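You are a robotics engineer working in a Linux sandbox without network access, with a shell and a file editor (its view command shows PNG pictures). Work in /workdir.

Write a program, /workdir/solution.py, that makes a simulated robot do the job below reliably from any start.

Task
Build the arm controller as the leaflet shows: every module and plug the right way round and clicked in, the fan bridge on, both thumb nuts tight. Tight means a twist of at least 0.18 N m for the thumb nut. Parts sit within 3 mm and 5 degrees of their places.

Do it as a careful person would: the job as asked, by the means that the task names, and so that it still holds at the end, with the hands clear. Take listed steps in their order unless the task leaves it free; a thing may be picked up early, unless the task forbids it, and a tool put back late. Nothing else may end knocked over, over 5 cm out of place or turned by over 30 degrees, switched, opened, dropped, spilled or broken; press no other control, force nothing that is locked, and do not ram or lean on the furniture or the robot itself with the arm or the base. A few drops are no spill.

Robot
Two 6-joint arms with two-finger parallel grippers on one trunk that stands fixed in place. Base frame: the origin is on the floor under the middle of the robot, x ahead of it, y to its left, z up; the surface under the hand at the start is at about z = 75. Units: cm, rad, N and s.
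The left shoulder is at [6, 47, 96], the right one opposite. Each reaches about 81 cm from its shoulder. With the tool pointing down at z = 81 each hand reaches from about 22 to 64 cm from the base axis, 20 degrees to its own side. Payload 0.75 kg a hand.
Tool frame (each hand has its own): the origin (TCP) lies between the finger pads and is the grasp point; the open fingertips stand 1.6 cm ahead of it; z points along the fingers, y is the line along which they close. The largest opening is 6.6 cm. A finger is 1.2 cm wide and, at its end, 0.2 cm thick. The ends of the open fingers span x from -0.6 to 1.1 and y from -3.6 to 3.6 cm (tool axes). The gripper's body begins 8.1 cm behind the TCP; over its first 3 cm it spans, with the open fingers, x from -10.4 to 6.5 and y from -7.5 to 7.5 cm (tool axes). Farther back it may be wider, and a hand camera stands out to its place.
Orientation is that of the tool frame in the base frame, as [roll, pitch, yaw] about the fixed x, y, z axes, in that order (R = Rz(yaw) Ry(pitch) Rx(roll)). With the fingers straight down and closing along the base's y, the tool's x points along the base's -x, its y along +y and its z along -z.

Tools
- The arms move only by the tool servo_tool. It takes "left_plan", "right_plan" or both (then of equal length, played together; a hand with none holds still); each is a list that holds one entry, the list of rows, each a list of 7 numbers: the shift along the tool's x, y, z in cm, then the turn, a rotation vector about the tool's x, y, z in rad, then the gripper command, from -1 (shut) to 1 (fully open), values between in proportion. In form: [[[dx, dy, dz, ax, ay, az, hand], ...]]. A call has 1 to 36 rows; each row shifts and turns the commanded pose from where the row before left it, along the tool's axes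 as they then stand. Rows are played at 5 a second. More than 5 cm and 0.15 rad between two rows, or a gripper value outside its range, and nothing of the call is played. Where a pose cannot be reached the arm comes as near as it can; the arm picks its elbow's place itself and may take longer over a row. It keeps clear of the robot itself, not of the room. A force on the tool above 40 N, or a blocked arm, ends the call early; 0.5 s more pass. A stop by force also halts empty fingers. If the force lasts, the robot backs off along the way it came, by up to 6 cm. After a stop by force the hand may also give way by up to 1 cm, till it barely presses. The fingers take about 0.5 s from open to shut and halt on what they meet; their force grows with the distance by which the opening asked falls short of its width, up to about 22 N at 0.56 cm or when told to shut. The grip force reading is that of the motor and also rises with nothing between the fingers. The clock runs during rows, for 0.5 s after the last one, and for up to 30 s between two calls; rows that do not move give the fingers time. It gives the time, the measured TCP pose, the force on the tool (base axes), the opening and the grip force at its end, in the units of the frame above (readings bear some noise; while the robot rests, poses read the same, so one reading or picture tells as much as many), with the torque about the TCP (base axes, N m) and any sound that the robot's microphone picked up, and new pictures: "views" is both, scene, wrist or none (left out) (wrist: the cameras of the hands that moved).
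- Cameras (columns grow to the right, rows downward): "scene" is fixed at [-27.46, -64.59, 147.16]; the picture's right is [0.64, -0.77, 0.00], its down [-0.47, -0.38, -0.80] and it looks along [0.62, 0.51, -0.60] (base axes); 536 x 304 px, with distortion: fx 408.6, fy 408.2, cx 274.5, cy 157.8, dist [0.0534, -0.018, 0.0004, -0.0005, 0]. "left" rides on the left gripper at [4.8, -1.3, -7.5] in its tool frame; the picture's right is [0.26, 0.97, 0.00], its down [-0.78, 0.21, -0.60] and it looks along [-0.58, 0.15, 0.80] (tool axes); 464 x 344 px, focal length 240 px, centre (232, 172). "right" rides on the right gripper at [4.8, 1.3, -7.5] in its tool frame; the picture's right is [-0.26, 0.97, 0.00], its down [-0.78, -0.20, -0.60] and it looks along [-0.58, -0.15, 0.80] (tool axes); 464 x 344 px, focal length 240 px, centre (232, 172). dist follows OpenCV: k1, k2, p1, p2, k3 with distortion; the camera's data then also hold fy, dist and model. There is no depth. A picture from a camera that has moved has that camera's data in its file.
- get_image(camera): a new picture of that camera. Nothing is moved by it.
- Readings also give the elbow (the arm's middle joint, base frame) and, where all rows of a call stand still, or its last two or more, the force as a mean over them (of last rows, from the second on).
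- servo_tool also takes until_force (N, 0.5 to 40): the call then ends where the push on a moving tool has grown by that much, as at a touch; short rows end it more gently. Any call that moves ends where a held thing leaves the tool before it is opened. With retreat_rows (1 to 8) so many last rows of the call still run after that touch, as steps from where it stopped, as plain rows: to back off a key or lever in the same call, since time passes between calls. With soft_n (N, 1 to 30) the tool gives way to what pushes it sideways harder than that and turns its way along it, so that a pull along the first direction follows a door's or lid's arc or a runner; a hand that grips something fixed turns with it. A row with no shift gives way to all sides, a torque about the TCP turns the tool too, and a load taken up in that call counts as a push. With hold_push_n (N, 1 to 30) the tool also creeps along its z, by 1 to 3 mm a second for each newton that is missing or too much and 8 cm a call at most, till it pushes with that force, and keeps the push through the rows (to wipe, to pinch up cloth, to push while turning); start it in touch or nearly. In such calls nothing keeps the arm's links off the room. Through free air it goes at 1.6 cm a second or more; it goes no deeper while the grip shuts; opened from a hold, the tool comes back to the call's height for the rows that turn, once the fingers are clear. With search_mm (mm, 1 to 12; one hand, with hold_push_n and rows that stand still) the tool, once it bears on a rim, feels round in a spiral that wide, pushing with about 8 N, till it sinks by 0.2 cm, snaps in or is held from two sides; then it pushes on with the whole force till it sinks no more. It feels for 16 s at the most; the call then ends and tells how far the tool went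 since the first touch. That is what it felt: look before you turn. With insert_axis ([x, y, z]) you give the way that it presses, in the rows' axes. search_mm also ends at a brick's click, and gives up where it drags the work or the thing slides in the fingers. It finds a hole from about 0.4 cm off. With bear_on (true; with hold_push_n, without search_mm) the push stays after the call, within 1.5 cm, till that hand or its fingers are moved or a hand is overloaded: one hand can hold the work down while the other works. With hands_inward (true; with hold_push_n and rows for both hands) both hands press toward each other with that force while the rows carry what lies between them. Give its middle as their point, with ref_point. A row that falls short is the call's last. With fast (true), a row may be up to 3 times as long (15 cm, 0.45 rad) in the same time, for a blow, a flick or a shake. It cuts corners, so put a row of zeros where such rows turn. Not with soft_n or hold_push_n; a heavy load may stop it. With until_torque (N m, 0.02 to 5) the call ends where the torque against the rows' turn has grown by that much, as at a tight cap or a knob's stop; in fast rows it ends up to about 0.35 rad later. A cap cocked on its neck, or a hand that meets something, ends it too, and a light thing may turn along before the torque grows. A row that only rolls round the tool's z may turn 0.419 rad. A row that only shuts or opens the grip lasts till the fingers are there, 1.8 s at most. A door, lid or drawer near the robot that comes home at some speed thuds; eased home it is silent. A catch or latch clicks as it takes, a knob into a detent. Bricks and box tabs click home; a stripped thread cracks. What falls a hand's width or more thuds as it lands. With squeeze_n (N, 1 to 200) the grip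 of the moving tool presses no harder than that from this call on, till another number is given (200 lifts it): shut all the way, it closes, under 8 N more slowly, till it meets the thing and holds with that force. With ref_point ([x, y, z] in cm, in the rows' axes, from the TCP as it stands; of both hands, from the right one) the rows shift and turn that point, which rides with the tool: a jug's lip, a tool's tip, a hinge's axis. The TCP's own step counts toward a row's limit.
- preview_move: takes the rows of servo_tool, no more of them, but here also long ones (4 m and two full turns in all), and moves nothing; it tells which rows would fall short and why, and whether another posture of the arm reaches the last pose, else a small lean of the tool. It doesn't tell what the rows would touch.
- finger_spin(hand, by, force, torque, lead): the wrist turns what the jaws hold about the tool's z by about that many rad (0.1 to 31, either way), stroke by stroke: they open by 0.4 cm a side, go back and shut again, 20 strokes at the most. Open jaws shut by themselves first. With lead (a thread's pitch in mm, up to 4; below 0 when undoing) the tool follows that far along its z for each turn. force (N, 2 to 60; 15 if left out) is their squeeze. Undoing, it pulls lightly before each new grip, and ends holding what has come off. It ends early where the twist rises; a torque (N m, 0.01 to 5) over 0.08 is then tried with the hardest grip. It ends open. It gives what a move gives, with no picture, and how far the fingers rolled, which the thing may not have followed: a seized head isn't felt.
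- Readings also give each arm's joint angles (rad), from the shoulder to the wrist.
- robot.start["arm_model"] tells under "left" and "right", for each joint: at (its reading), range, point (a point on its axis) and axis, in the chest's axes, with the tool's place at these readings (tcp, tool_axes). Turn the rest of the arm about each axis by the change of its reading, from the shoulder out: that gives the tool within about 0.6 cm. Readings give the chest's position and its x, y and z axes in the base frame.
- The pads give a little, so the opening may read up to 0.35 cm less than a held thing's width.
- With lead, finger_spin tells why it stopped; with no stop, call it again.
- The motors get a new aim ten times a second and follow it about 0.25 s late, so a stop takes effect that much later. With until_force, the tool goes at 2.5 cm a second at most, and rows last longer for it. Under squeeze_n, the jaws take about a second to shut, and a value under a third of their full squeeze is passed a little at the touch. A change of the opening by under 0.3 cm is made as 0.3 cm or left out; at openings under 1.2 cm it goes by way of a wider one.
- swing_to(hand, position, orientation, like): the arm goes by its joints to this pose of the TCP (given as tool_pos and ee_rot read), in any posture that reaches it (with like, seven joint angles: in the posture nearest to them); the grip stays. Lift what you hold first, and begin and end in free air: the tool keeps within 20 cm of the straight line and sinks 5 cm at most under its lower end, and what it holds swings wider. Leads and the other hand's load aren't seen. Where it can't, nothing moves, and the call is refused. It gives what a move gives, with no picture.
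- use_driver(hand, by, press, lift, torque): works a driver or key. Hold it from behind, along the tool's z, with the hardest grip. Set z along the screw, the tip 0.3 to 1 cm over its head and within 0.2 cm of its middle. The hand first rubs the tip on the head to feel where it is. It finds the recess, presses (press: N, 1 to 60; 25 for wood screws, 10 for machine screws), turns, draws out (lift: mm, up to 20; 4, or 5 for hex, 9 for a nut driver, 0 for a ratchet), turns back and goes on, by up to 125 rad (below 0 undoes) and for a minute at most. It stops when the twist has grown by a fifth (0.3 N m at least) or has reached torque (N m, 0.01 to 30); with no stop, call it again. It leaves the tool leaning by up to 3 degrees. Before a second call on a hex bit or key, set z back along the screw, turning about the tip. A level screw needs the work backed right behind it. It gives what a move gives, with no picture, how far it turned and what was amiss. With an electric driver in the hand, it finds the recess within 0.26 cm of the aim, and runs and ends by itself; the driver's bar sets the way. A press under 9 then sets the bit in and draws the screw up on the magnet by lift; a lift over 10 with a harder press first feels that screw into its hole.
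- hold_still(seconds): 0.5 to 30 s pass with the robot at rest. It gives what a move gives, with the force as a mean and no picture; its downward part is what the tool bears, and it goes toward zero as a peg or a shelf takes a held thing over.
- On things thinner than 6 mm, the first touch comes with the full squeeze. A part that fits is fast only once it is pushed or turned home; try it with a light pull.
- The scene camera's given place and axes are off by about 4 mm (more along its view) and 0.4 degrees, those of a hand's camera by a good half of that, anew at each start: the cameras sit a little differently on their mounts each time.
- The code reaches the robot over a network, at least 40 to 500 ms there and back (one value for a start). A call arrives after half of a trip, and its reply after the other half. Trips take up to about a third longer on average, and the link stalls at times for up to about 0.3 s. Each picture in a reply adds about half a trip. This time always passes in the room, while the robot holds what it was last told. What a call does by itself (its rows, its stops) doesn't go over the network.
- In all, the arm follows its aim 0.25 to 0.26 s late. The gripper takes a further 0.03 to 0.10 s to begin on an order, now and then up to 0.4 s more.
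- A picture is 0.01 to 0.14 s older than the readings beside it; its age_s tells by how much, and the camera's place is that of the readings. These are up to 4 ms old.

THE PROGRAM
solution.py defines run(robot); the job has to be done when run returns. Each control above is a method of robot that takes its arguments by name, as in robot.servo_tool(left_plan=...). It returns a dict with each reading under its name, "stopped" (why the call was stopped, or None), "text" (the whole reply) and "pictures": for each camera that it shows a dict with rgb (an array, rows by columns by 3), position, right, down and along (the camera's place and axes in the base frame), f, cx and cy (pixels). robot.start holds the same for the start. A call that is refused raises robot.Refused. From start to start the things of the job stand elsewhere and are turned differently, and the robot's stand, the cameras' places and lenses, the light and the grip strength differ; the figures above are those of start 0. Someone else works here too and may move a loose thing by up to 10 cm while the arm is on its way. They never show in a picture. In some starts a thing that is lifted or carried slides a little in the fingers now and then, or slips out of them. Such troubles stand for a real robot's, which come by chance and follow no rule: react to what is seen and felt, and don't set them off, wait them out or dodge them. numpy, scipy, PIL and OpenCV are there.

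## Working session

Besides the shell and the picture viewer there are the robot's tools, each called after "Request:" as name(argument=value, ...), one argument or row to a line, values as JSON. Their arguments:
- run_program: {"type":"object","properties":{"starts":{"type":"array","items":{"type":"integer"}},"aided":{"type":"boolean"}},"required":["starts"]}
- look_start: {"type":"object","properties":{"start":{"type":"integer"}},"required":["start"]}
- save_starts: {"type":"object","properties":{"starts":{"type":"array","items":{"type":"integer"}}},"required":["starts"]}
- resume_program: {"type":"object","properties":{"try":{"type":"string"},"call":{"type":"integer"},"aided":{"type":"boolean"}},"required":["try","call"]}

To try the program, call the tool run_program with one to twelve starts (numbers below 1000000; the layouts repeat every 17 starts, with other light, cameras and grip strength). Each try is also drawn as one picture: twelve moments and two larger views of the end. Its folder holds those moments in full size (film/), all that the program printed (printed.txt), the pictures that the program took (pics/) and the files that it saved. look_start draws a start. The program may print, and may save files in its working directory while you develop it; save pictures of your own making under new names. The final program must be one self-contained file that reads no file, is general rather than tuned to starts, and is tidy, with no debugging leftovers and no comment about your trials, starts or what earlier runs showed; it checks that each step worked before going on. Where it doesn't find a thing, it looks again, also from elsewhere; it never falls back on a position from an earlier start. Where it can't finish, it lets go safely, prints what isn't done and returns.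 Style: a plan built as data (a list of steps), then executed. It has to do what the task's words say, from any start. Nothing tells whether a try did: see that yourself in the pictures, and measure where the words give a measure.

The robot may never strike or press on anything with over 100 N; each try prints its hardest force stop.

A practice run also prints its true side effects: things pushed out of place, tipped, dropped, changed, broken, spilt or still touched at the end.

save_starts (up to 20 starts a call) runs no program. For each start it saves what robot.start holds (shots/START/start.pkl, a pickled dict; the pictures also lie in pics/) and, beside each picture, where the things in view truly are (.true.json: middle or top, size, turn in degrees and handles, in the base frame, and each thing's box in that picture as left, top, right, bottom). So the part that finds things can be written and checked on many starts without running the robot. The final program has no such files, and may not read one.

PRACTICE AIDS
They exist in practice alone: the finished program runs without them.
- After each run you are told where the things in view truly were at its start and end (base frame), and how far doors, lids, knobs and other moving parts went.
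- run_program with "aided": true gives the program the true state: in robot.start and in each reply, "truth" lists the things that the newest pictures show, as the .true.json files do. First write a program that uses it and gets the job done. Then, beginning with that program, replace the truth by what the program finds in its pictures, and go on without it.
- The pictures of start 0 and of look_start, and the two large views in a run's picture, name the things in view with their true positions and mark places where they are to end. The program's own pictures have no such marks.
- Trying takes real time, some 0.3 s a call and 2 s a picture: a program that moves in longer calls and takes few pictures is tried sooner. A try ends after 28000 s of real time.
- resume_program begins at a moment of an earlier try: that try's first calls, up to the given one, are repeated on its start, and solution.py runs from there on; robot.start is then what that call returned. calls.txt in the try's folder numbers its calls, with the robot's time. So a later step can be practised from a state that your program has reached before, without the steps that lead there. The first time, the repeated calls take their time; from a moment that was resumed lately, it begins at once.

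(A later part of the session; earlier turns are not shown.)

```bash
cd /workdir && cat src/g_bench.py
```

```text
# ---------------------------------------------------------------- what lies where

FLOOR = TABLE + TRAY_FLOOR
SAFE_HEIGHT, TRANSIT_HEIGHT = 108.0, FLOOR + 9.8  # of the tool: over all that stands near, and over the board
TALL = 103.0                                      # things beyond the tray's ends may be this high
PLATFORM = (19.0, 83.2)                           # front and top of the robot's own deck
CLEARANCE = 1.2
LYING_DOUBT, TILT_DOUBT = spreads(0.35, 0.35, 0.05, 0.003, 0.003, 0.12), spreads(0, 0, 0.08, 0.06, 0.06, 0)
FLAT_DOUBT, LEANING_DOUBT = spreads(0.2, 0.2, 0.02, 0.002, 0.002, 0.2), spreads(0.2, 0.2, 0.15, 0.15, 0.15, 0.2)
VIEW_DOUBT = spreads(0.12, 0.12, 0.03, 0.003, 0.003, 0.01)
SURE, CONFIRMED, LIKELY, STILL_THERE = 0.62, 0.5, 0.35, 0.26               # scores of a likeness
SEARCHES = 3                                      # rounds over the whole tray before a part is given up
Sighting = namedtuple('Sighting', 'score share pose doubt')
NOT_SEEN, score_of = Sighting(0.0, 0.0, None, None), attrgetter('score')


class Thing:
    """Its pose counts from its carrier's: a hand, the calibration (which has the board's pose) or nothing."""

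    def __init__(self, kind):
        self.kind, self.name, self.shape = kind, kind.name, kind.shape
        self.carrier, self.local, self.known = None, None, False
        self.last_seen, self.doubtful, self.vain_searches = None, False, 0

    def lose(self):
        self.last_seen = self.middle if self.known else self.last_seen
        self.carrier, self.known, self.doubtful = None, False, self.last_seen is not None

    def put(self, pose, carrier=None):
        self.carrier, self.local, self.known = carrier, inverse(carrier.pose) @ pose if carrier else pose, True
        self.plumb = inverse(pose) @ levelled(pose)
        middles, halves = self.shape.boxes.mean(1), np.ptp(self.shape.boxes, axis=1) / 2
        middles, halves = middles @ self.plumb[:3, :3], halves @ np.abs(self.plumb[:3, :3])
        self.level_boxes = middles - halves, middles + halves

    @property
    def pose(self):
        return self.carrier.pose @ self.local if self.carrier else self.local

    @property
    def body(self):
        return Body(self.shape, self.pose)

    @property
    def middle(self):
        return apply(self.pose, self.shape.middle)

    @property
    def top(self):
        return apply(self.pose, self.shape.points)[:, 2].max()

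    @property
    def upright(self):
        return slant(self.pose) < 0.5

    @property
    def lying(self):
        return self.known and self.carrier is None


def gap(points, thing):
    """How near these points come to a thing when they are lowered from above."""
    local, (low, high) = apply(inverse(thing.pose @ thing.plumb), points)[:, None], thing.level_boxes
    beyond = np.maximum(np.maximum((low - local) * (1, 1, 0), local - high), 0)
    return float(np.sqrt((beyond ** 2).sum(2).min(initial=np.inf)))


class Relief:
    """The heights of some things over a grid on the table, each thing widened by a margin."""

    CORNER, CELL, CELLS = np.array([0.0, -70.0]), 0.2, np.array([450, 700])

    def __init__(self, things, margin):
        grid, tops = np.full(self.CELLS[::-1], TABLE, np.float32), []
        for thing in things:
            for (x0, y0, _), (x1, y1, z) in zip(*thing.level_boxes):
                tops.append(apply(thing.pose @ thing.plumb, [(x0, y0, z), (x1, y0, z), (x1, y1, z), (x0, y1, z)]))
        for top in sorted(tops, key=lambda top: top[0, 2]):
            cv2.fillConvexPoly(grid, self.cells(top), float(top[0, 2]))
        self.grid = cv2.dilate(grid, cv2.getStructuringElement(cv2.MORPH_ELLIPSE, (2 * round(margin / self.CELL) + 1,) * 2))
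        self.grid[:, :round(PLATFORM[0] / self.CELL)] = PLATFORM[1]

    def cells(self, points):
        return np.clip(np.rint((points[..., :2] - self.CORNER) / self.CELL), 0, self.CELLS - 1).astype(np.int32)

    def under(self, points):
        cells = self.cells(points)
        return self.grid[cells[..., 1], cells[..., 0]]

    def headroom(self, points):
        return (points[..., 2] - self.under(points)).min(-1)

    def behind(self, view, pixel):
        """Where a part would stand whose middle shows at this pixel."""
        for height in np.arange(FLOOR + 7.0, TABLE - 0.3, -0.2):
            point = view.on_plane(pixel, height + 1.2)
            if self.under(point) >= height:
                return np.r_[point[:2], self.under(point)]


def patches(view, mask, height):
    """The patches of a mask, largest first, each as points on the plane at that height."""
    count, labels, stats, _ = cv2.connectedComponentsWithStats(cv2.morphologyEx(
        mask.astype(np.uint8), cv2.MORPH_OPEN, np.ones((3, 3), np.uint8)))
    order = 1 + np.argsort(-stats[1:, cv2.CC_STAT_AREA])
    return [view.on_plane(np.argwhere(labels == i)[:, ::-1], height) for i in order if stats[i, cv2.CC_STAT_AREA] > 300]


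def outline(points):
    """Middle, size (short side first) and heading of the short side of the least rectangle round the points."""
    middle, size, angle = cv2.minAreaRect(points[:, :2].astype(np.float32))
    return np.array(middle), np.sort(size), np.radians(angle + 90 * (size[0] > size[1]))


def judge(view, others, body, doubt, halo=3):
    """Fit a part's model to the picture, and score the likeness."""
    fit = locate(view, others, [body], shift(*apply(body.pose, body.shape.middle)), doubt, (1.5, 1.0, 0.7, 0.7))
    body = Body(body.shape, fit.motion @ body.pose)
    share, off_tint = appraise(view, others, body)
    likeness = (matches(view, others, [body], 1, halo).max() + fit.agreement) / 2 - max(0.0, off_tint - 0.1)
    return Sighting(likeness + 0.4 * (explained(view, others, body) - 0.65), share, body.pose, fit.doubt)


def guesses(view, others, kind, place, tumbled, lean=(0, 0)):
    """The best sighting of a part that stands flat at a place and, if it may have tumbled, of one on each of its faces."""
    origin = shift(*place)
    for i, poses in enumerate(postures(kind, lean)):
        trials = [(*search(view, others, [Body(kind.shape, origin @ pose)], origin, spreads(0.4, 0.4, 0, 0, 0, 0)), pose)
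                  for pose in poses]
        motion, _, pose = max(trials, key=lambda trial: trial[1])
        body = Body(kind.shape, origin @ from_vector(motion) @ pose)
        if i == 0 and not any(lean):
            yield judge(view, others, body, FLAT_DOUBT)
        if not tumbled:
            break
        yield judge(view, others, body, LEANING_DOUBT)


def settle(scenes, kind, place):
    """The sighting of a part at a place that holds best in all these pairs of a view and the other things in it."""
    def track(seen):
        sightings = []
        for view, others in scenes * 2:
            seen = judge(view, others, Body(kind.shape, seen.pose), seen.doubt + VIEW_DOUBT, halo=10)
            sightings = (sightings + [seen])[-len(scenes):]
        scores, shares = np.array([seen[:2] for seen in sightings]).T
        scatter = np.ptp([apply(seen.pose, kind.shape.middle) for seen in sightings], axis=0).max()
        flat = slant(seen.pose) < 0.03
        return seen._replace(score=scores @ shares / max(shares.sum(), 1.0) - 0.3 * scatter + 0.02 * flat)

    best = NOT_SEEN
    for leans in ([(0, 0)], [(0.45, 0), (-0.45, 0), (0, 0.45), (0, -0.45)]):
        for scene in scenes if best.score < SURE else []:
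            firsts = [seen for lean in leans for seen in guesses(*scene, kind, place, True, lean)]
            best = max(best, *map(track, sorted(firsts, key=score_of)[-4:]), key=score_of)
    return best


class Bench:
    def __init__(self, robot):
        self.calibration = Calibration()
        self.arms = [Arm(robot, name, self.calibration) for name in SHOULDER]
        self.board, self.tray = (Thing(Kind(name, 1, 1, shape, []))
                                 for name, shape in (('board', board_shape()), ('tray', tray_shape())))
        self.parts = [Thing(kind) for kind in KIT for _ in range(kind.count)]
        self.focus = np.r_[np.mean([arm.read[:2, 3] for arm in self.arms], 0), FLOOR]
        self.calibrated, self.views = [], deque(maxlen=16)
        self.hunches_tried, self.holds_tried = [], []

    def things(self, without=()):
        return [thing for thing in [self.tray, self.board] + self.parts if thing.known and thing not in without]

    def fitted(self):
        return [part for part in self.parts if part.carrier is self.calibration]

    def bodies(self, view, without=()):
        floor = [] if self.tray.known else [Body(BARE_FLOOR, shift(*self.focus))]
        return [thing.body for thing in self.things(without)] + floor + view.fingers()

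    def relief(self, margin, without=()):
        return Relief([thing for thing in self.things(without) if thing.carrier not in self.arms], margin)

    def beyond_tray(self, points):
        """How far points lie outside the tray, across it and along it."""
        return np.abs(apply(inverse(self.tray.pose), points)[..., :2]) - TRAY_SIZE / 2

    def overhang(self, points):
        """How far the hand with these points reaches past the tray's ends, where something tall may stand."""
        beyond = self.beyond_tray(points)[..., 1] if self.tray.known else 0.0
        return np.maximum(beyond * (points[..., 2] < TALL), 0).max(-1)

    # -------- getting about

    def use(self, arm):
        """Have this arm, and only this one, over the work."""
        for other in self.arms:
            if other is not arm:
                self.park(other)
        if arm.parked:
            arm.move(self.perch(arm), straight=False)
            arm.parked = False

    def perch(self, arm):
        outward = (self.focus if self.board.known else arm.pose[:3, 3]) - SHOULDER[arm.name]
        place = SHOULDER[arm.name][:2] + unit(outward[:2]) * min(norm(outward[:2]), 45.0)
        return shift(*place, SAFE_HEIGHT) @ turn(z=np.arctan2(outward[1], outward[0])) @ POINTING_DOWN

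    def park(self, arm):
        if not arm.parked:
            self.travel(arm, self.perch(arm))
            arm.move(tool_pose(arm.name, PARKING_ANGLES[arm.name]), straight=False)
            arm.parked = True

    def travel(self, arm, goal, opening=None):
        """Go to goal clear of all that is known. A load is carried low, so that it has no height to fall from."""
        start, load, relief = arm.pose, arm.load, self.relief(CLEARANCE)
        stride, least = (1.5, FLOOR) if load else (3.0, TRANSIT_HEIGHT)
        points = np.vstack([PALM_POINTS, open_fingers(arm.width)]
                           + ([apply(load.local, lattice(load.shape.low, load.shape.high, 1.5))] if load else []))

        def way(*stops):
            poses = np.array([start] + [pose for a, b in zip(stops, stops[1:]) for pose in path(arm.name, a, b, stride)[1:]])
            hands = np.array([apply(pose, points) for pose in poses])
            needs = np.maximum(poses[:, 2, 3] + CLEARANCE - relief.headroom(hands), least)
            needs[[0, -1]] = np.maximum(needs, poses[:, 2, 3])[[0, -1]]
            along = stride * np.arange(len(poses))
            heights = (needs - np.abs(along[:, None] - along)).max(1)
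            heights = np.minimum(np.maximum.accumulate(heights), np.maximum.accumulate(heights[::-1])[::-1])
            hands[..., 2] += (heights - poses[:, 2, 3])[:, None]
            poses[:, 2, 3] = heights
            overhangs = self.overhang(hands)
            risk = (10 * (np.maximum(overhangs - max(1.5, *overhangs[[0, -1]]), 0) ** 2).sum()
                    + 20 * sum(arm.angles_at(pose) is None for pose in poses))
            return risk + len(poses) + (0.5 * (hands[..., 2].min(1) - FLOOR).sum() if load else 0), risk, poses

        ways = [way(start, goal)]
        if self.tray.known and (load or ways[0][1] > 0):
            for via in apply(self.tray.pose, lattice((-8, -16, 0), (8, 16, 0), 4.0)):
                via[2] = max(start[2, 3], goal[2, 3]) if load else max(min(start[2, 3], goal[2, 3]), least)
                ways.append(way(start, frame(via, start[:3, :3]), frame(via, goal[:3, :3]), goal))
        poses = min(ways, key=lambda way: way[0])[2]
        arm.rise(poses[0][2, 3] - start[2, 3])
        arm.opening = opening or arm.opening
        arm.move(*poses[1:], poses[-1], goal, stride=1.5 * stride)

    def look_at(self, target, distance, roll=0.0, slope=-0.3):
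        """Look at target with the hand that is better placed, from farther off if it has no room; None if out of reach."""
        arm = min(self.arms, key=lambda arm: arm.vantage(target, distance, roll, slope)[0] + 0.35 * arm.parked)
        if self.board.known:
            self.calibrate(arm)
        relief, points = self.relief(CLEARANCE), np.vstack([PALM_POINTS, open_fingers(FULL_OPENING)])
        for distance in np.arange(distance, 45.0, 3.0):
            pose = arm.vantage(target, distance, roll, slope)[1]
            if pose is not None and self.overhang(apply(pose, points)) < 2 and relief.headroom(apply(pose, points)) > 2:
                self.use(arm)
                self.travel(arm, pose, FULL_OPENING)
                return self.look(arm)
        return None

    # -------- the board and the tray

    def look(self, arm):
        """Take a picture and learn from the board, if it is in it, where the hand is."""
        view = arm.picture()
        view.shows_board = self.board.known and self.register(view)
        self.views.append(view)
        return view

    def fit_board(self, view):
        built, doubt = [self.board] + self.fitted(), self.calibration.expected_error(view.arm)[0]
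        scales = (2.0, 1.2, 0.7, 0.7) if view.arm in self.calibrated else (4.0, 3.0, 2.0, 1.2, 0.7, 0.7)
        return locate(view, self.bodies(view, built), [thing.body for thing in built], view.arm.pose, doubt, scales)

    def register(self, view):
        arm, fit = view.arm, self.fit_board(view)
        seen = inverse(fit.motion @ self.board.pose) @ arm.pose
        as_expected = arm in self.calibrated and norm((inverse(self.board.pose) @ arm.pose - seen)[:3, 3]) < 0.3
        if fit.agreement < (0.4 if as_expected else 0.55):
            return False
        ground = self.calibration.ground
        self.calibration.learn(arm, seen, fit.doubt)
        drift = self.calibration.ground @ inverse(ground)
        for thing in self.things():
            thing.local = drift @ thing.local if thing.lying else thing.local
        for earlier in self.views:
            earlier.pose = drift @ earlier.pose
        view.pose = arm.pose @ arm.mount
        return True

    def find_board(self):
        earlier = [(self.focus[:2], PCB_SIZE, heading(self.board.pose))] if self.board.known else []
        self.board.lose()
        targets = [self.focus + (x, y, 0) for y in (0, 18, -18) for x in (0, -12, 12)]
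        for _ in range(14):
            view = targets and self.look_at(targets.pop(0), 33.0)
            if not view:
                continue
            red, green, blue = blur(view.image, 1.5).transpose(2, 0, 1)
            green = (green > 1.25 * red) & (green > 1.03 * blue) & (green > 25)
            for middle, size, yaw in earlier + [outline(points) for points in patches(view, green, FLOOR + PCB_TOP)[:2]]:
                if np.abs(size / PCB_SIZE - 1).max() < 0.2 and self.try_board(view, middle, yaw):
                    self.focus, self.board.doubtful = self.board.pose[:3, 3], False
                    return
                if size.max() < 1.3 * PCB_SIZE.max() and size.prod() > 25 and norm(middle - view.on_plane((232, 80), FLOOR)[:2]) > 2:
                    targets.insert(0, np.r_[middle, FLOOR])
        raise Setback('the board is nowhere to be seen')

    def try_board(self, view, middle, yaw):
        def agreement(yaw):
            self.calibration.place_board(middle, yaw)
            self.board.put(self.calibration.pose, self.calibration)
            return self.fit_board(view).agreement

        agreement(max((yaw, wrap(yaw + np.pi)), key=agreement))
        if not self.register(view):
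            self.board.lose()
        return self.board.known

    def calibrate(self, arm):
        """Look at the board from three sides, once for each arm."""
        if arm in self.calibrated:
            return
        self.use(arm)
        seen = 0
        for distance, roll in ((30.0, 0.0), (22.0, 1.1), (22.0, -1.1)):
            pose = arm.vantage(self.focus, distance, roll)[1]
            if pose is not None:
                self.travel(arm, pose)
                seen += self.look(arm).shows_board
        if seen < 2:
            self.board.doubtful = True
            raise Setback(f'the {arm.name} hand does not see the board')
        self.calibrated.append(arm)

    def find_tray(self):
        """Gather the tray's blue from views round the board till it has the tray's size. Returns those views."""
        self.calibration.pin_ground()
        views = []
        for distance, roll in ((30.0, 0.0), (36.0, 0.5), (36.0, -0.5)):
            views += filter(None, [self.look_at(apply(self.board.pose, (0, y, 0)), distance, roll) for y in (0, 17, -17)])
            blue_points = [self.board.pose[:3, 3]]
            for view in views:
                red, green, blue = blur(view.image, 1.5).transpose(2, 0, 1)
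                for points in patches(view, (blue > 1.3 * red) & (green > 1.17 * red) & (blue > 1.06 * green) & (blue > 60), FLOOR):
                    distances = np.linalg.norm(points - blue_points[0], axis=1)
                    blue_points += [points] * bool(distances.min() < 16 and distances.max() < 40)
            middle, size, yaw = outline(np.vstack(blue_points))
            if np.abs(size - TRAY_SIZE).max() < 3.5:
                self.tray.put(shift(*middle, TABLE) @ turn(z=yaw))
                return views
        raise Setback('the tray is not to be made out')

    # -------- the loose parts

    def follow(self, view, part, least_share=0.7):
        """Correct a part's pose if the view should show it; lose the part if it is not there."""
        others, sight = self.bodies(view, [part]), part.middle - view.pose[:3, 3]
        if norm(sight) < 38 and unit(sight)[2] < -0.6 and appraise(view, others, part.body)[0] > least_share:
            seen = judge(view, others, part.body, LYING_DOUBT + TILT_DOUBT * (slant(part.pose) > 0.05))
            if seen.score > STILL_THERE:
                part.put(seen.pose, part.carrier)
            else:
                part.lose()

    def identify(self, view, place):
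        """The sighting and the kind of part that best explain what is seen at a place."""
        others, best = self.bodies(view), (NOT_SEEN, None)
        for kind in KIT:
            tumbled = any(part.kind is kind and part.doubtful and not part.known for part in self.parts)
            share, off_tint = appraise(view, others, Body(kind.shape, shift(*place) @ turn(z=heading(self.board.pose))))
            if share > 0.4 and (tumbled or off_tint < 0.55):
                for seen in guesses(view, others, kind, place, tumbled):
                    if seen.share > 0.6 and seen.score > best[0].score:
                        best = seen, kind
        return best

    def missing(self, kind=None):
        return [part for part in self.parts if not part.known and kind in (None, part.kind)]

    def take_stock(self, view, margin=0.0):
        """Follow the lying parts, and seek the missing ones in the spots of the picture that nothing explains.

        Returns the sightings that call for a closer look, with their kinds, the best first.
        """
        for part in self.parts:
            if part.lying:
                self.follow(view, part)
        relief, hunches = self.relief(0.0), []
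        for pixel in odd_spots(view, self.bodies(view)) if self.missing() else []:
            place = relief.behind(view, pixel)
            taken = any(gap(place[None], part) < 0.3 for part in self.parts if part.lying)
            on_board = place[2] > FLOOR + 1 and not any(part.doubtful for part in self.missing())
            in_range = self.beyond_tray(place).max() < margin and place[0] > PLATFORM[0] + 1.5
            if self.missing() and in_range and not taken and not on_board:
                seen, kind = self.identify(view, place)
                if seen.score > SURE and self.missing(kind):
                    self.missing(kind)[0].put(seen.pose)
                elif seen.score > LIKELY:
                    hunches.append((seen, kind))
        return sorted(hunches, key=lambda hunch: -hunch[0].score)

    def examine(self, part):
        """Look at a part from three sides and settle how it lies; lose it if it is not there after all."""
        views = filter(None, (self.look_at(part.middle, 18.0, roll, slope=0.0) for roll in (0.0, 1.6, -1.6, 0.8, -0.8)))
        scenes, seen = [(view, self.bodies(view, [part])) for view in list(islice(views, 3))], NOT_SEEN
        if len(scenes) > 1:
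            x, y, z = middle = oddest_point(scenes, np.r_[part.middle[:2], FLOOR] + lattice((-3, -3, 0), (3, 3, 6.5), 0.25))
            seen = settle(scenes, part.kind, (x, y, np.clip(self.relief(0.0, [part]).under(middle), z - 1.5, z - 0.4)))
        if seen.score > CONFIRMED:
            part.put(seen.pose)
            part.doubtful = False
        else:
            part.lose()

    def find_parts(self):
        """Look where the missing parts were last seen, then over the tray and beside it, till all are known."""
        vantages = [(np.r_[part.last_seen[:2], FLOOR], 24.0, roll, 12.0) for roll in (0.0, 1.6)
                    for part in self.parts if part.doubtful and part.last_seen is not None]
        vantages += [(apply(self.tray.pose, (x, y, TRAY_FLOOR)), distance, roll, margin)
                     for x, distance, roll, margin in ((0, 30, 0, 0), (5, 26, 0.5, 0), (-5, 26, -0.5, 12), (0, 30, -1.0, 12), (0, 30, 1.0, 12))
                     for y in (0, 16, -16)]
        while True:
            for part in self.parts:
                if part.lying and part.doubtful:
                    self.examine(part)
            if all(part.vain_searches >= SEARCHES for part in self.missing()):
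                return
            if not vantages:
                self.hunches_tried.clear()
                for part in self.missing():
                    part.vain_searches += 1
                return
            *vantage, margin = vantages.pop(0)
            view = self.look_at(*vantage)
            for seen, kind in self.take_stock(view, margin) if view else []:
                middle = apply(seen.pose, kind.shape.middle)
                if self.missing(kind) and all(norm(middle - other) > 1.5 for other in self.hunches_tried):
                    self.hunches_tried.append(middle)
                    part = self.missing(kind)[0]
                    part.put(seen.pose)
                    part.doubtful = True

    def survey(self):
        """See to it that the board, the tray and the parts are known."""
        if self.board.doubtful or not self.board.known:
            self.find_board()
        if not self.tray.known:
            for view in self.find_tray():
                self.take_stock(view)
        self.find_parts()
```

```bash
cd /workdir && cat src/i_steps.py src/j_plan.py
```

```text
# ---------------------------------------------------------------- handling a part

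GRASP_DOUBTS = [spreads(0.06, 0.05, 0.04, 0.012, 0.01, 0.02),             # as it was taken,
                spreads(0.25, 0.05, 0.3, 0.012, 0.015, 0.02),             # slid in the fingers,
                spreads(0.3, 0.08, 0.3, 0.02, 0.2, 0.03)]                 # and swung round between them
NUT_DOUBT = spreads(0.04, 0.04, 0.2, 0.01, 0.01, 0.001)
NUT_START, NUT_HOME = 5.57, 5.04                  # heights on the board: set on the thread, and screwed down
GRIP_PUSH, FINGERTIP_PUSH = 25.0, 36.0
ROLL_LIMIT = 2.7
TIGHT_TWIST = 0.25                                # N m as read, with the wrist's own friction of about 0.04


def check_way_round(bench, view, part):
    """Try an upright part's model turned the other ways round, and keep what fits best."""
    if part.kind.symmetry and part.upright:
        others = bench.bodies(view, [part])
        poses = [part.pose @ turn(z=quarter * np.pi / 2) for quarter in range(4 // part.kind.symmetry)]
        part.put(max((judge(view, others, Body(part.shape, pose), LYING_DOUBT) for pose in poses), key=lambda seen: seen.score).pose)


def take_hold(bench, part, hold):
    """Shut the fingers on a part. Returns False if it turns out not to lie as was thought."""
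    arm, planned = hold.arm, part.pose
    bench.calibrate(arm)
    bench.use(arm)
    gate, opening = part.top - apply(part.pose @ hold.grip, FINGERTIP)[2], hold.width + Planner(bench, part).pick(hold)[1]
    bench.travel(arm, shift(z=gate + 3.0) @ part.pose @ hold.grip, opening)
    bench.holds_tried.append(part.pose @ hold.grip)
    for height in (3.0, 0.6):
        arm.approach(shift(z=gate + height) @ part.pose @ hold.grip)
        view = bench.look(arm)
        bench.follow(view, part, 0.25)
        if height > 1:
            if part.known:
                check_way_round(bench, view, part)
            bench.take_stock(view)
        if not part.known or part.doubtful:
            return False
        if (np.abs(offset(part.pose, planned)) > (1.5, 1.5, 0.4)).any():
            bench.holds_tried.pop()
            return False
    arm.clicked = False
    if arm.ease(part.pose @ hold.grip, [FINGERTIP], gate, 0.0, 0.12) > 0.3:
        part.doubtful = True
        raise Setback(f'the fingers do not get down beside the {part.name}')
    astray = to_vector(inverse(part.pose @ hold.grip) @ arm.pose) * (1, 0, 1, 0, 1, 0)
    arm.jaws(0.0)
    if not -0.7 < arm.width - hold.width < 1.0:
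        part.doubtful = True
        if arm.width < 0.4:
            part.lose()
        arm.jaws(opening)
        raise Setback(f'the fingers missed the {part.name}')
    bench.hunches_tried, bench.holds_tried, part.vain_searches = [], [], 0
    part.put(arm.pose @ inverse(hold.grip @ from_vector(astray)), arm)
    arm.load, part.grasped = part, part.local
    return True


def look_in_hand(bench, arm, wary=False):
    """Learn where the hand is and how its load sits in it, if wary with less trust in the grasp.

    Returns whether the board was seen.
    """
    view, part = bench.look(arm), arm.load
    body, tip = Body(part.shape, arm.pose @ part.grasped), arm.pose @ shift(*FINGERTIP)
    fits = [locate(view, bench.bodies(view, [part]), [body], tip, doubt) for doubt in GRASP_DOUBTS]
    choice = np.argmax([fit.agreement - (0.02 if wary else 0.1) * i for i, fit in enumerate(fits)])
    part.put(fits[choice].motion @ body.pose, arm)
    if choice:
        part.grasped = part.local
    return view.shows_board


def let_go(arm, leave=True):
    """Open the jaws and, to leave the part, lift the fingers clear of it."""
    part, arm.load = arm.load, None
    arm.relax()
    if part.carrier is arm:
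        part.put(part.pose)
    start = arm.pose
    arm.jaws(arm.width + RELEASE_PLAY)
    if leave:
        arm.withdraw(start, part.top - apply(start, FINGERTIP)[2] + 0.3)


def lay_down(bench, arm, spot):
    part = arm.load
    bench.travel(arm, shift(z=CLEARANCE) @ spot @ inverse(part.local))
    look_in_hand(bench, arm)
    arm.clicked = False
    arm.ease(spot @ inverse(part.local), [apply(part.local, part.shape.middle)], 0.3, 0.5, 0.2)
    let_go(arm)
    if slant(spot) < 0.1 and slant(part.pose) < 0.1:
        part.put(shift(*part.pose[:2, 3], apply(spot, part.shape.points)[:, 2].min()) @ turn(z=heading(part.pose)))
    else:
        part.doubtful = True


def fetch(bench, name, seats):
    """Get a part of this name into a hand that can bring it to one of the seats. Returns that hand and that seat."""
    for _ in range(10):
        bench.survey()
        routes = [Planner(bench, part).best_route(seats) for part in bench.parts if part.name == name and part.lying]
        route = min(routes, key=lambda route: route.strain, default=None)
        if route is None or not np.isfinite(route.strain):
            for route in routes:
                route.part.lose()
            raise Setback(f'no {name} is to be found within reach')
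        if take_hold(bench, route.part, route.hold):
            arm = route.hold.arm
            arm.withdraw(arm.pose, 0.6)
            if route.spot is None:
                return arm, route.seat
            lay_down(bench, arm, route.spot)
    raise Setback(f'no grip brings the {name} to its place')


def enter(bench, arm, seat, rim, marks):
    """Lower the load onto its seat; marks are its points that must be centred before they pass the height rim.

    It is in when it comes to rest well under the rim: as the model has that, or as an earlier touch has felt it.
    """
    part, gate, touches = arm.load, rim + 0.18, []

    def goal(height=0.0):
        return shift(z=height) @ bench.board.pose @ seat @ inverse(part.local)

    bench.travel(arm, goal(gate + 1.5))
    for miss in (0, 0, 0.2, -0.2, 0):
        for height in (1.5, 0.6):
            arm.approach(goal(gate + height))
            if not look_in_hand(bench, arm, wary=bool(touches)):
                bench.board.doubtful = True
                raise Setback('the board is not where it was')
            if arm.angles_at(goal()) is None:
                raise Setback(f'the {part.name} has shifted too far in the fingers')
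        arm.clicked = False
        height = arm.ease(goal() @ shift(x=miss), apply(part.local, marks), gate, 0.3, guided=True)
        bench.calibration.board_was_touched()
        touches.append(apply(arm.pose, FINGERTIP)[2])
        if arm.clicked or height < 0.2 + rim / 2 or (height < rim + 0.3 and touches[-1] < max(touches) - 0.28):
            return
        arm.relax()
        arm.withdraw(arm.pose, 0.3)
    raise Setback(f'the {part.name} does not go in')


def inspect(bench, arm, part, seat, doubt):
    """Look at a part on the board and fix it there. Returns its offset from the seat."""
    view = bench.look(arm)
    seen = judge(view, bench.bodies(view, [part]), Body(part.shape, bench.board.pose @ seat), doubt)
    if seen.score < STILL_THERE:
        part.lose()
        raise Setback(f'the {part.name} is not to be seen in its place')
    part.put(seen.pose, bench.calibration)
    return offset(part.local, seat)


def push_on_top(bench, arm, part):
    """Press a part that stands in its socket with the shut fingertips."""
    grip = inverse(part.pose) @ arm.pose
    point = (*part.kind.grips[0][0][:2], part.shape.high[2])
    goal = part.pose @ frame(point, grip[:3, :3]) @ shift(*-FINGERTIP)
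    arm.rise(goal[2, 3] + 2.0 - arm.pose[2, 3])
    arm.jaws(0.0)
    arm.approach(shift(z=2.0) @ goal)
    bench.look(arm)
    arm.approach(shift(z=0.6) @ goal)
    arm.clicked = False
    arm.ease(goal, [FINGERTIP], 0.0, 0.6, 0.1)
    arm.press(FINGERTIP_PUSH)
    arm.relax()
    arm.withdraw(arm.pose, 0.4)
    bench.calibration.board_was_touched()
    return arm.clicked


def mend_latches(bench, arm):
    """For each latch that was heard to let go, press the nearest parts till one of them clicks again."""
    for _ in range(3):
        if arm.pops:
            place = arm.pops.pop()
            near = [part for part in bench.fitted() if gap(place[None], part) < 4]
            any(push_on_top(bench, arm, part) for part in sorted(near, key=lambda part: gap(place[None], part)))


# ---------------------------------------------------------------- the steps

def look_over_kit(bench):
    bench.survey()


def plug_in(bench, name, socket):
    x, y, size_x, size_y = SOCKETS[socket]
    arm, seat = fetch(bench, name, [shift(x, y, PCB_TOP)])
    part = arm.load
    enter(bench, arm, seat, SOCKET_TOP - PCB_TOP, [(0, -size_y / 2, 0), (0, size_y / 2, 0)])
    arm.press(GRIP_PUSH)
    let_go(arm)
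    arm.rise(2.0)
    doubt = spreads(0.05, 0.05, 0.3, 0.03, 0.03, 0.03)
    aside, up, angle = inspect(bench, arm, part, seat, doubt)
    clicked = arm.clicked
    if not clicked or up > 0.25:
        clicked |= push_on_top(bench, arm, part)
        arm.rise(2.0)
        aside, up, angle = inspect(bench, arm, part, seat, doubt)
    mend_latches(bench, arm)
    if not clicked or aside > 0.25 or up > 0.25 or angle > 0.09:
        part.put(part.pose @ turn(z=np.pi * (part.kind.symmetry == 2)))
        raise Setback(f'the {name} has not clicked home')


def lay_on_studs(bench, name):
    studs = np.array(list(STUDS.values()))
    arm, seat = fetch(bench, name, [shift(*studs.mean(0), POST_TOP)])
    part = arm.load
    enter(bench, arm, seat, STUD_TOP - POST_TOP, np.c_[studs - studs.mean(0), (0, 0)])
    let_go(arm)
    arm.rise(3.0)
    aside, up, angle = inspect(bench, arm, part, seat, spreads(0.15, 0.15, 0.4, 0.03, 0.03, 0.02))
    if aside > 0.25 or up > 0.3 or angle > 0.05:
        part.put(part.pose)
        raise Setback(f'the {name} does not lie flat on its posts')


def fix_on_stud(bench, nut, stud):
    height = np.clip((inverse(bench.board.pose) @ nut.pose)[2, 3], NUT_HOME, NUT_START)
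    nut.put(bench.board.pose @ shift(*stud, height), bench.calibration)


def hold_nut_on_stud(bench, name, stud):
    """Take hold of the nut that is on a stud already, or else set one on it. Returns the hand."""
    seats = [shift(*stud, NUT_START) @ turn(z=yaw) for yaw in np.arange(8) * np.pi / 4]
    for _ in range(3):
        bench.survey()
        for nut in bench.things():
            if nut.name == name and nut.upright and offset(nut.pose, bench.board.pose @ seats[0])[0] < 1:
                fix_on_stud(bench, nut, stud)
                planner = Planner(bench, nut)
                hold = min(planner.holds, key=lambda hold: planner.seat_strain(hold, nut.local))
                if take_hold(bench, nut, hold):
                    return hold.arm
    arm, seat = fetch(bench, name, seats)
    nut = arm.load
    enter(bench, arm, seat, STUD_TOP - NUT_START, [(0, 0, 0)])
    arm.clicked = False
    arm.press(10.0)
    if offset(inverse(bench.board.pose) @ nut.pose, seat)[1] < NUT_HOME - NUT_START + 0.1:
        nut.doubtful = True
        arm.relax()
        arm.withdraw(arm.pose, 1.0)
        raise Setback(f'the {name} drops down the stud, and so is the wrong way up')
    return arm


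def take_nut_anew(bench, arm, stud):
    """Let go, roll the hand back and take the nut on the tool's axis. Returns that axis' place in the hand."""
    nut = arm.load
    let_go(arm, leave=False)
    arm.unroll(-ROLL_LIMIT)
    bench.calibration.board_was_touched()
    inspect(bench, arm, nut, shift(*stud, np.clip(nut.local[2, 3], NUT_HOME, NUT_START)), NUT_DOUBT)
    goal = nut.pose @ shift(*nut.kind.grips[0][0]) @ turn(z=heading(inverse(nut.pose) @ arm.pose @ POINTING_DOWN))
    arm.centre(goal @ POINTING_DOWN @ shift(z=-FINGERTIP[2]), (0, 0, FINGERTIP[2]))
    arm.load = nut
    arm.jaws(0.0)
    return (inverse(arm.pose) @ nut.pose)[:3, 3]


def screw_on(bench, name, stud):
    arm = hold_nut_on_stud(bench, name, STUDS[stud])
    nut = arm.load
    axis = nut.local[:3, 3]
    fix_on_stud(bench, nut, STUDS[stud])
    for stroke in range(14):
        if stroke < 2 or nut.local[2, 3] > NUT_START - 0.1:
            arm.clicked = False
            arm.press(10.0)
        stopped = arm.roll(ROLL_LIMIT - arm.angles[5], axis, until_torque=0.14)
        axis = take_nut_anew(bench, arm, STUDS[stud])
        if stopped and nut.local[2, 3] < NUT_HOME + 0.35:
            if arm.wring(axis, TIGHT_TWIST):
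                let_go(arm)
                arm.rise(2.0)
                inspect(bench, arm, nut, shift(*STUDS[stud], NUT_HOME), NUT_DOUBT)
                return
            axis = take_nut_anew(bench, arm, STUDS[stud])
    raise Setback(f'the {name} does not come tight')


# ---------------------------------------------------------------- the job

PLAN = [
    ('looking over the kit', look_over_kit),
    ('the processor', plug_in, 'processor', 'processor'),
    ('the regulator', plug_in, 'regulator', 'regulator'),
    ('the relay', plug_in, 'relay', 'relay'),
    ('the BASE driver', plug_in, 'red driver', 'BASE'),
    ('the LIFT driver', plug_in, 'yellow driver', 'LIFT'),
    ('the GRIP driver', plug_in, 'white driver', 'GRIP'),
    ('the inner terminal plug', plug_in, 'terminal plug', 'inner terminal'),
    ('the outer terminal plug', plug_in, 'terminal plug', 'outer terminal'),
    ('the fan bridge', lay_on_studs, 'fan bridge'),
    ('the first thumb nut', screw_on, 'thumb nut', 'first stud'),
    ('the second thumb nut', screw_on, 'thumb nut', 'second stud'),
]
ATTEMPTS = 6


def free_hands(bench):
    """Lay down or let go what a hand still holds, and lift the hand clear."""
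    for arm in bench.arms:
        part = arm.load
        if part and arm.width < 0.4:
            arm.load = None
            if part.carrier is arm:
                part.lose()
        elif part and part.carrier is arm:
            arm.relax()
            route = Planner(bench, part).put_aside(Hold(arm, inverse(part.local), arm.width))
            if route.spot is None:
                raise Setback(f'there is no room to lay the {part.name} down')
            lay_down(bench, arm, route.spot)
        elif part:
            let_go(arm)
        if not arm.parked:
            arm.relax()
            arm.rise(TRANSIT_HEIGHT - arm.pose[2, 3])


def draw_back(bench):
    for arm in bench.arms:
        bench.park(arm)


def carry_out(bench, action, arguments):
    for attempt in range(ATTEMPTS):
        try:
            if attempt or any(arm.load for arm in bench.arms):
                free_hands(bench)
            action(bench, *arguments)
            return True
        except Setback as setback:
            print(f'setback: {setback}')
            bench.calibration.board_was_touched(0.6)
    return False


def run(robot):
    bench = Bench(robot)
    to_do = list(PLAN)
    while to_do and carry_out(bench, to_do[0][1], to_do[0][2:]):
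        to_do.pop(0)
    if not carry_out(bench, draw_back, ()):
        to_do.append(('drawing the hands back',))
    print('not done: ' + ', '.join(step[0] for step in to_do) if to_do else 'the controller is built')
```

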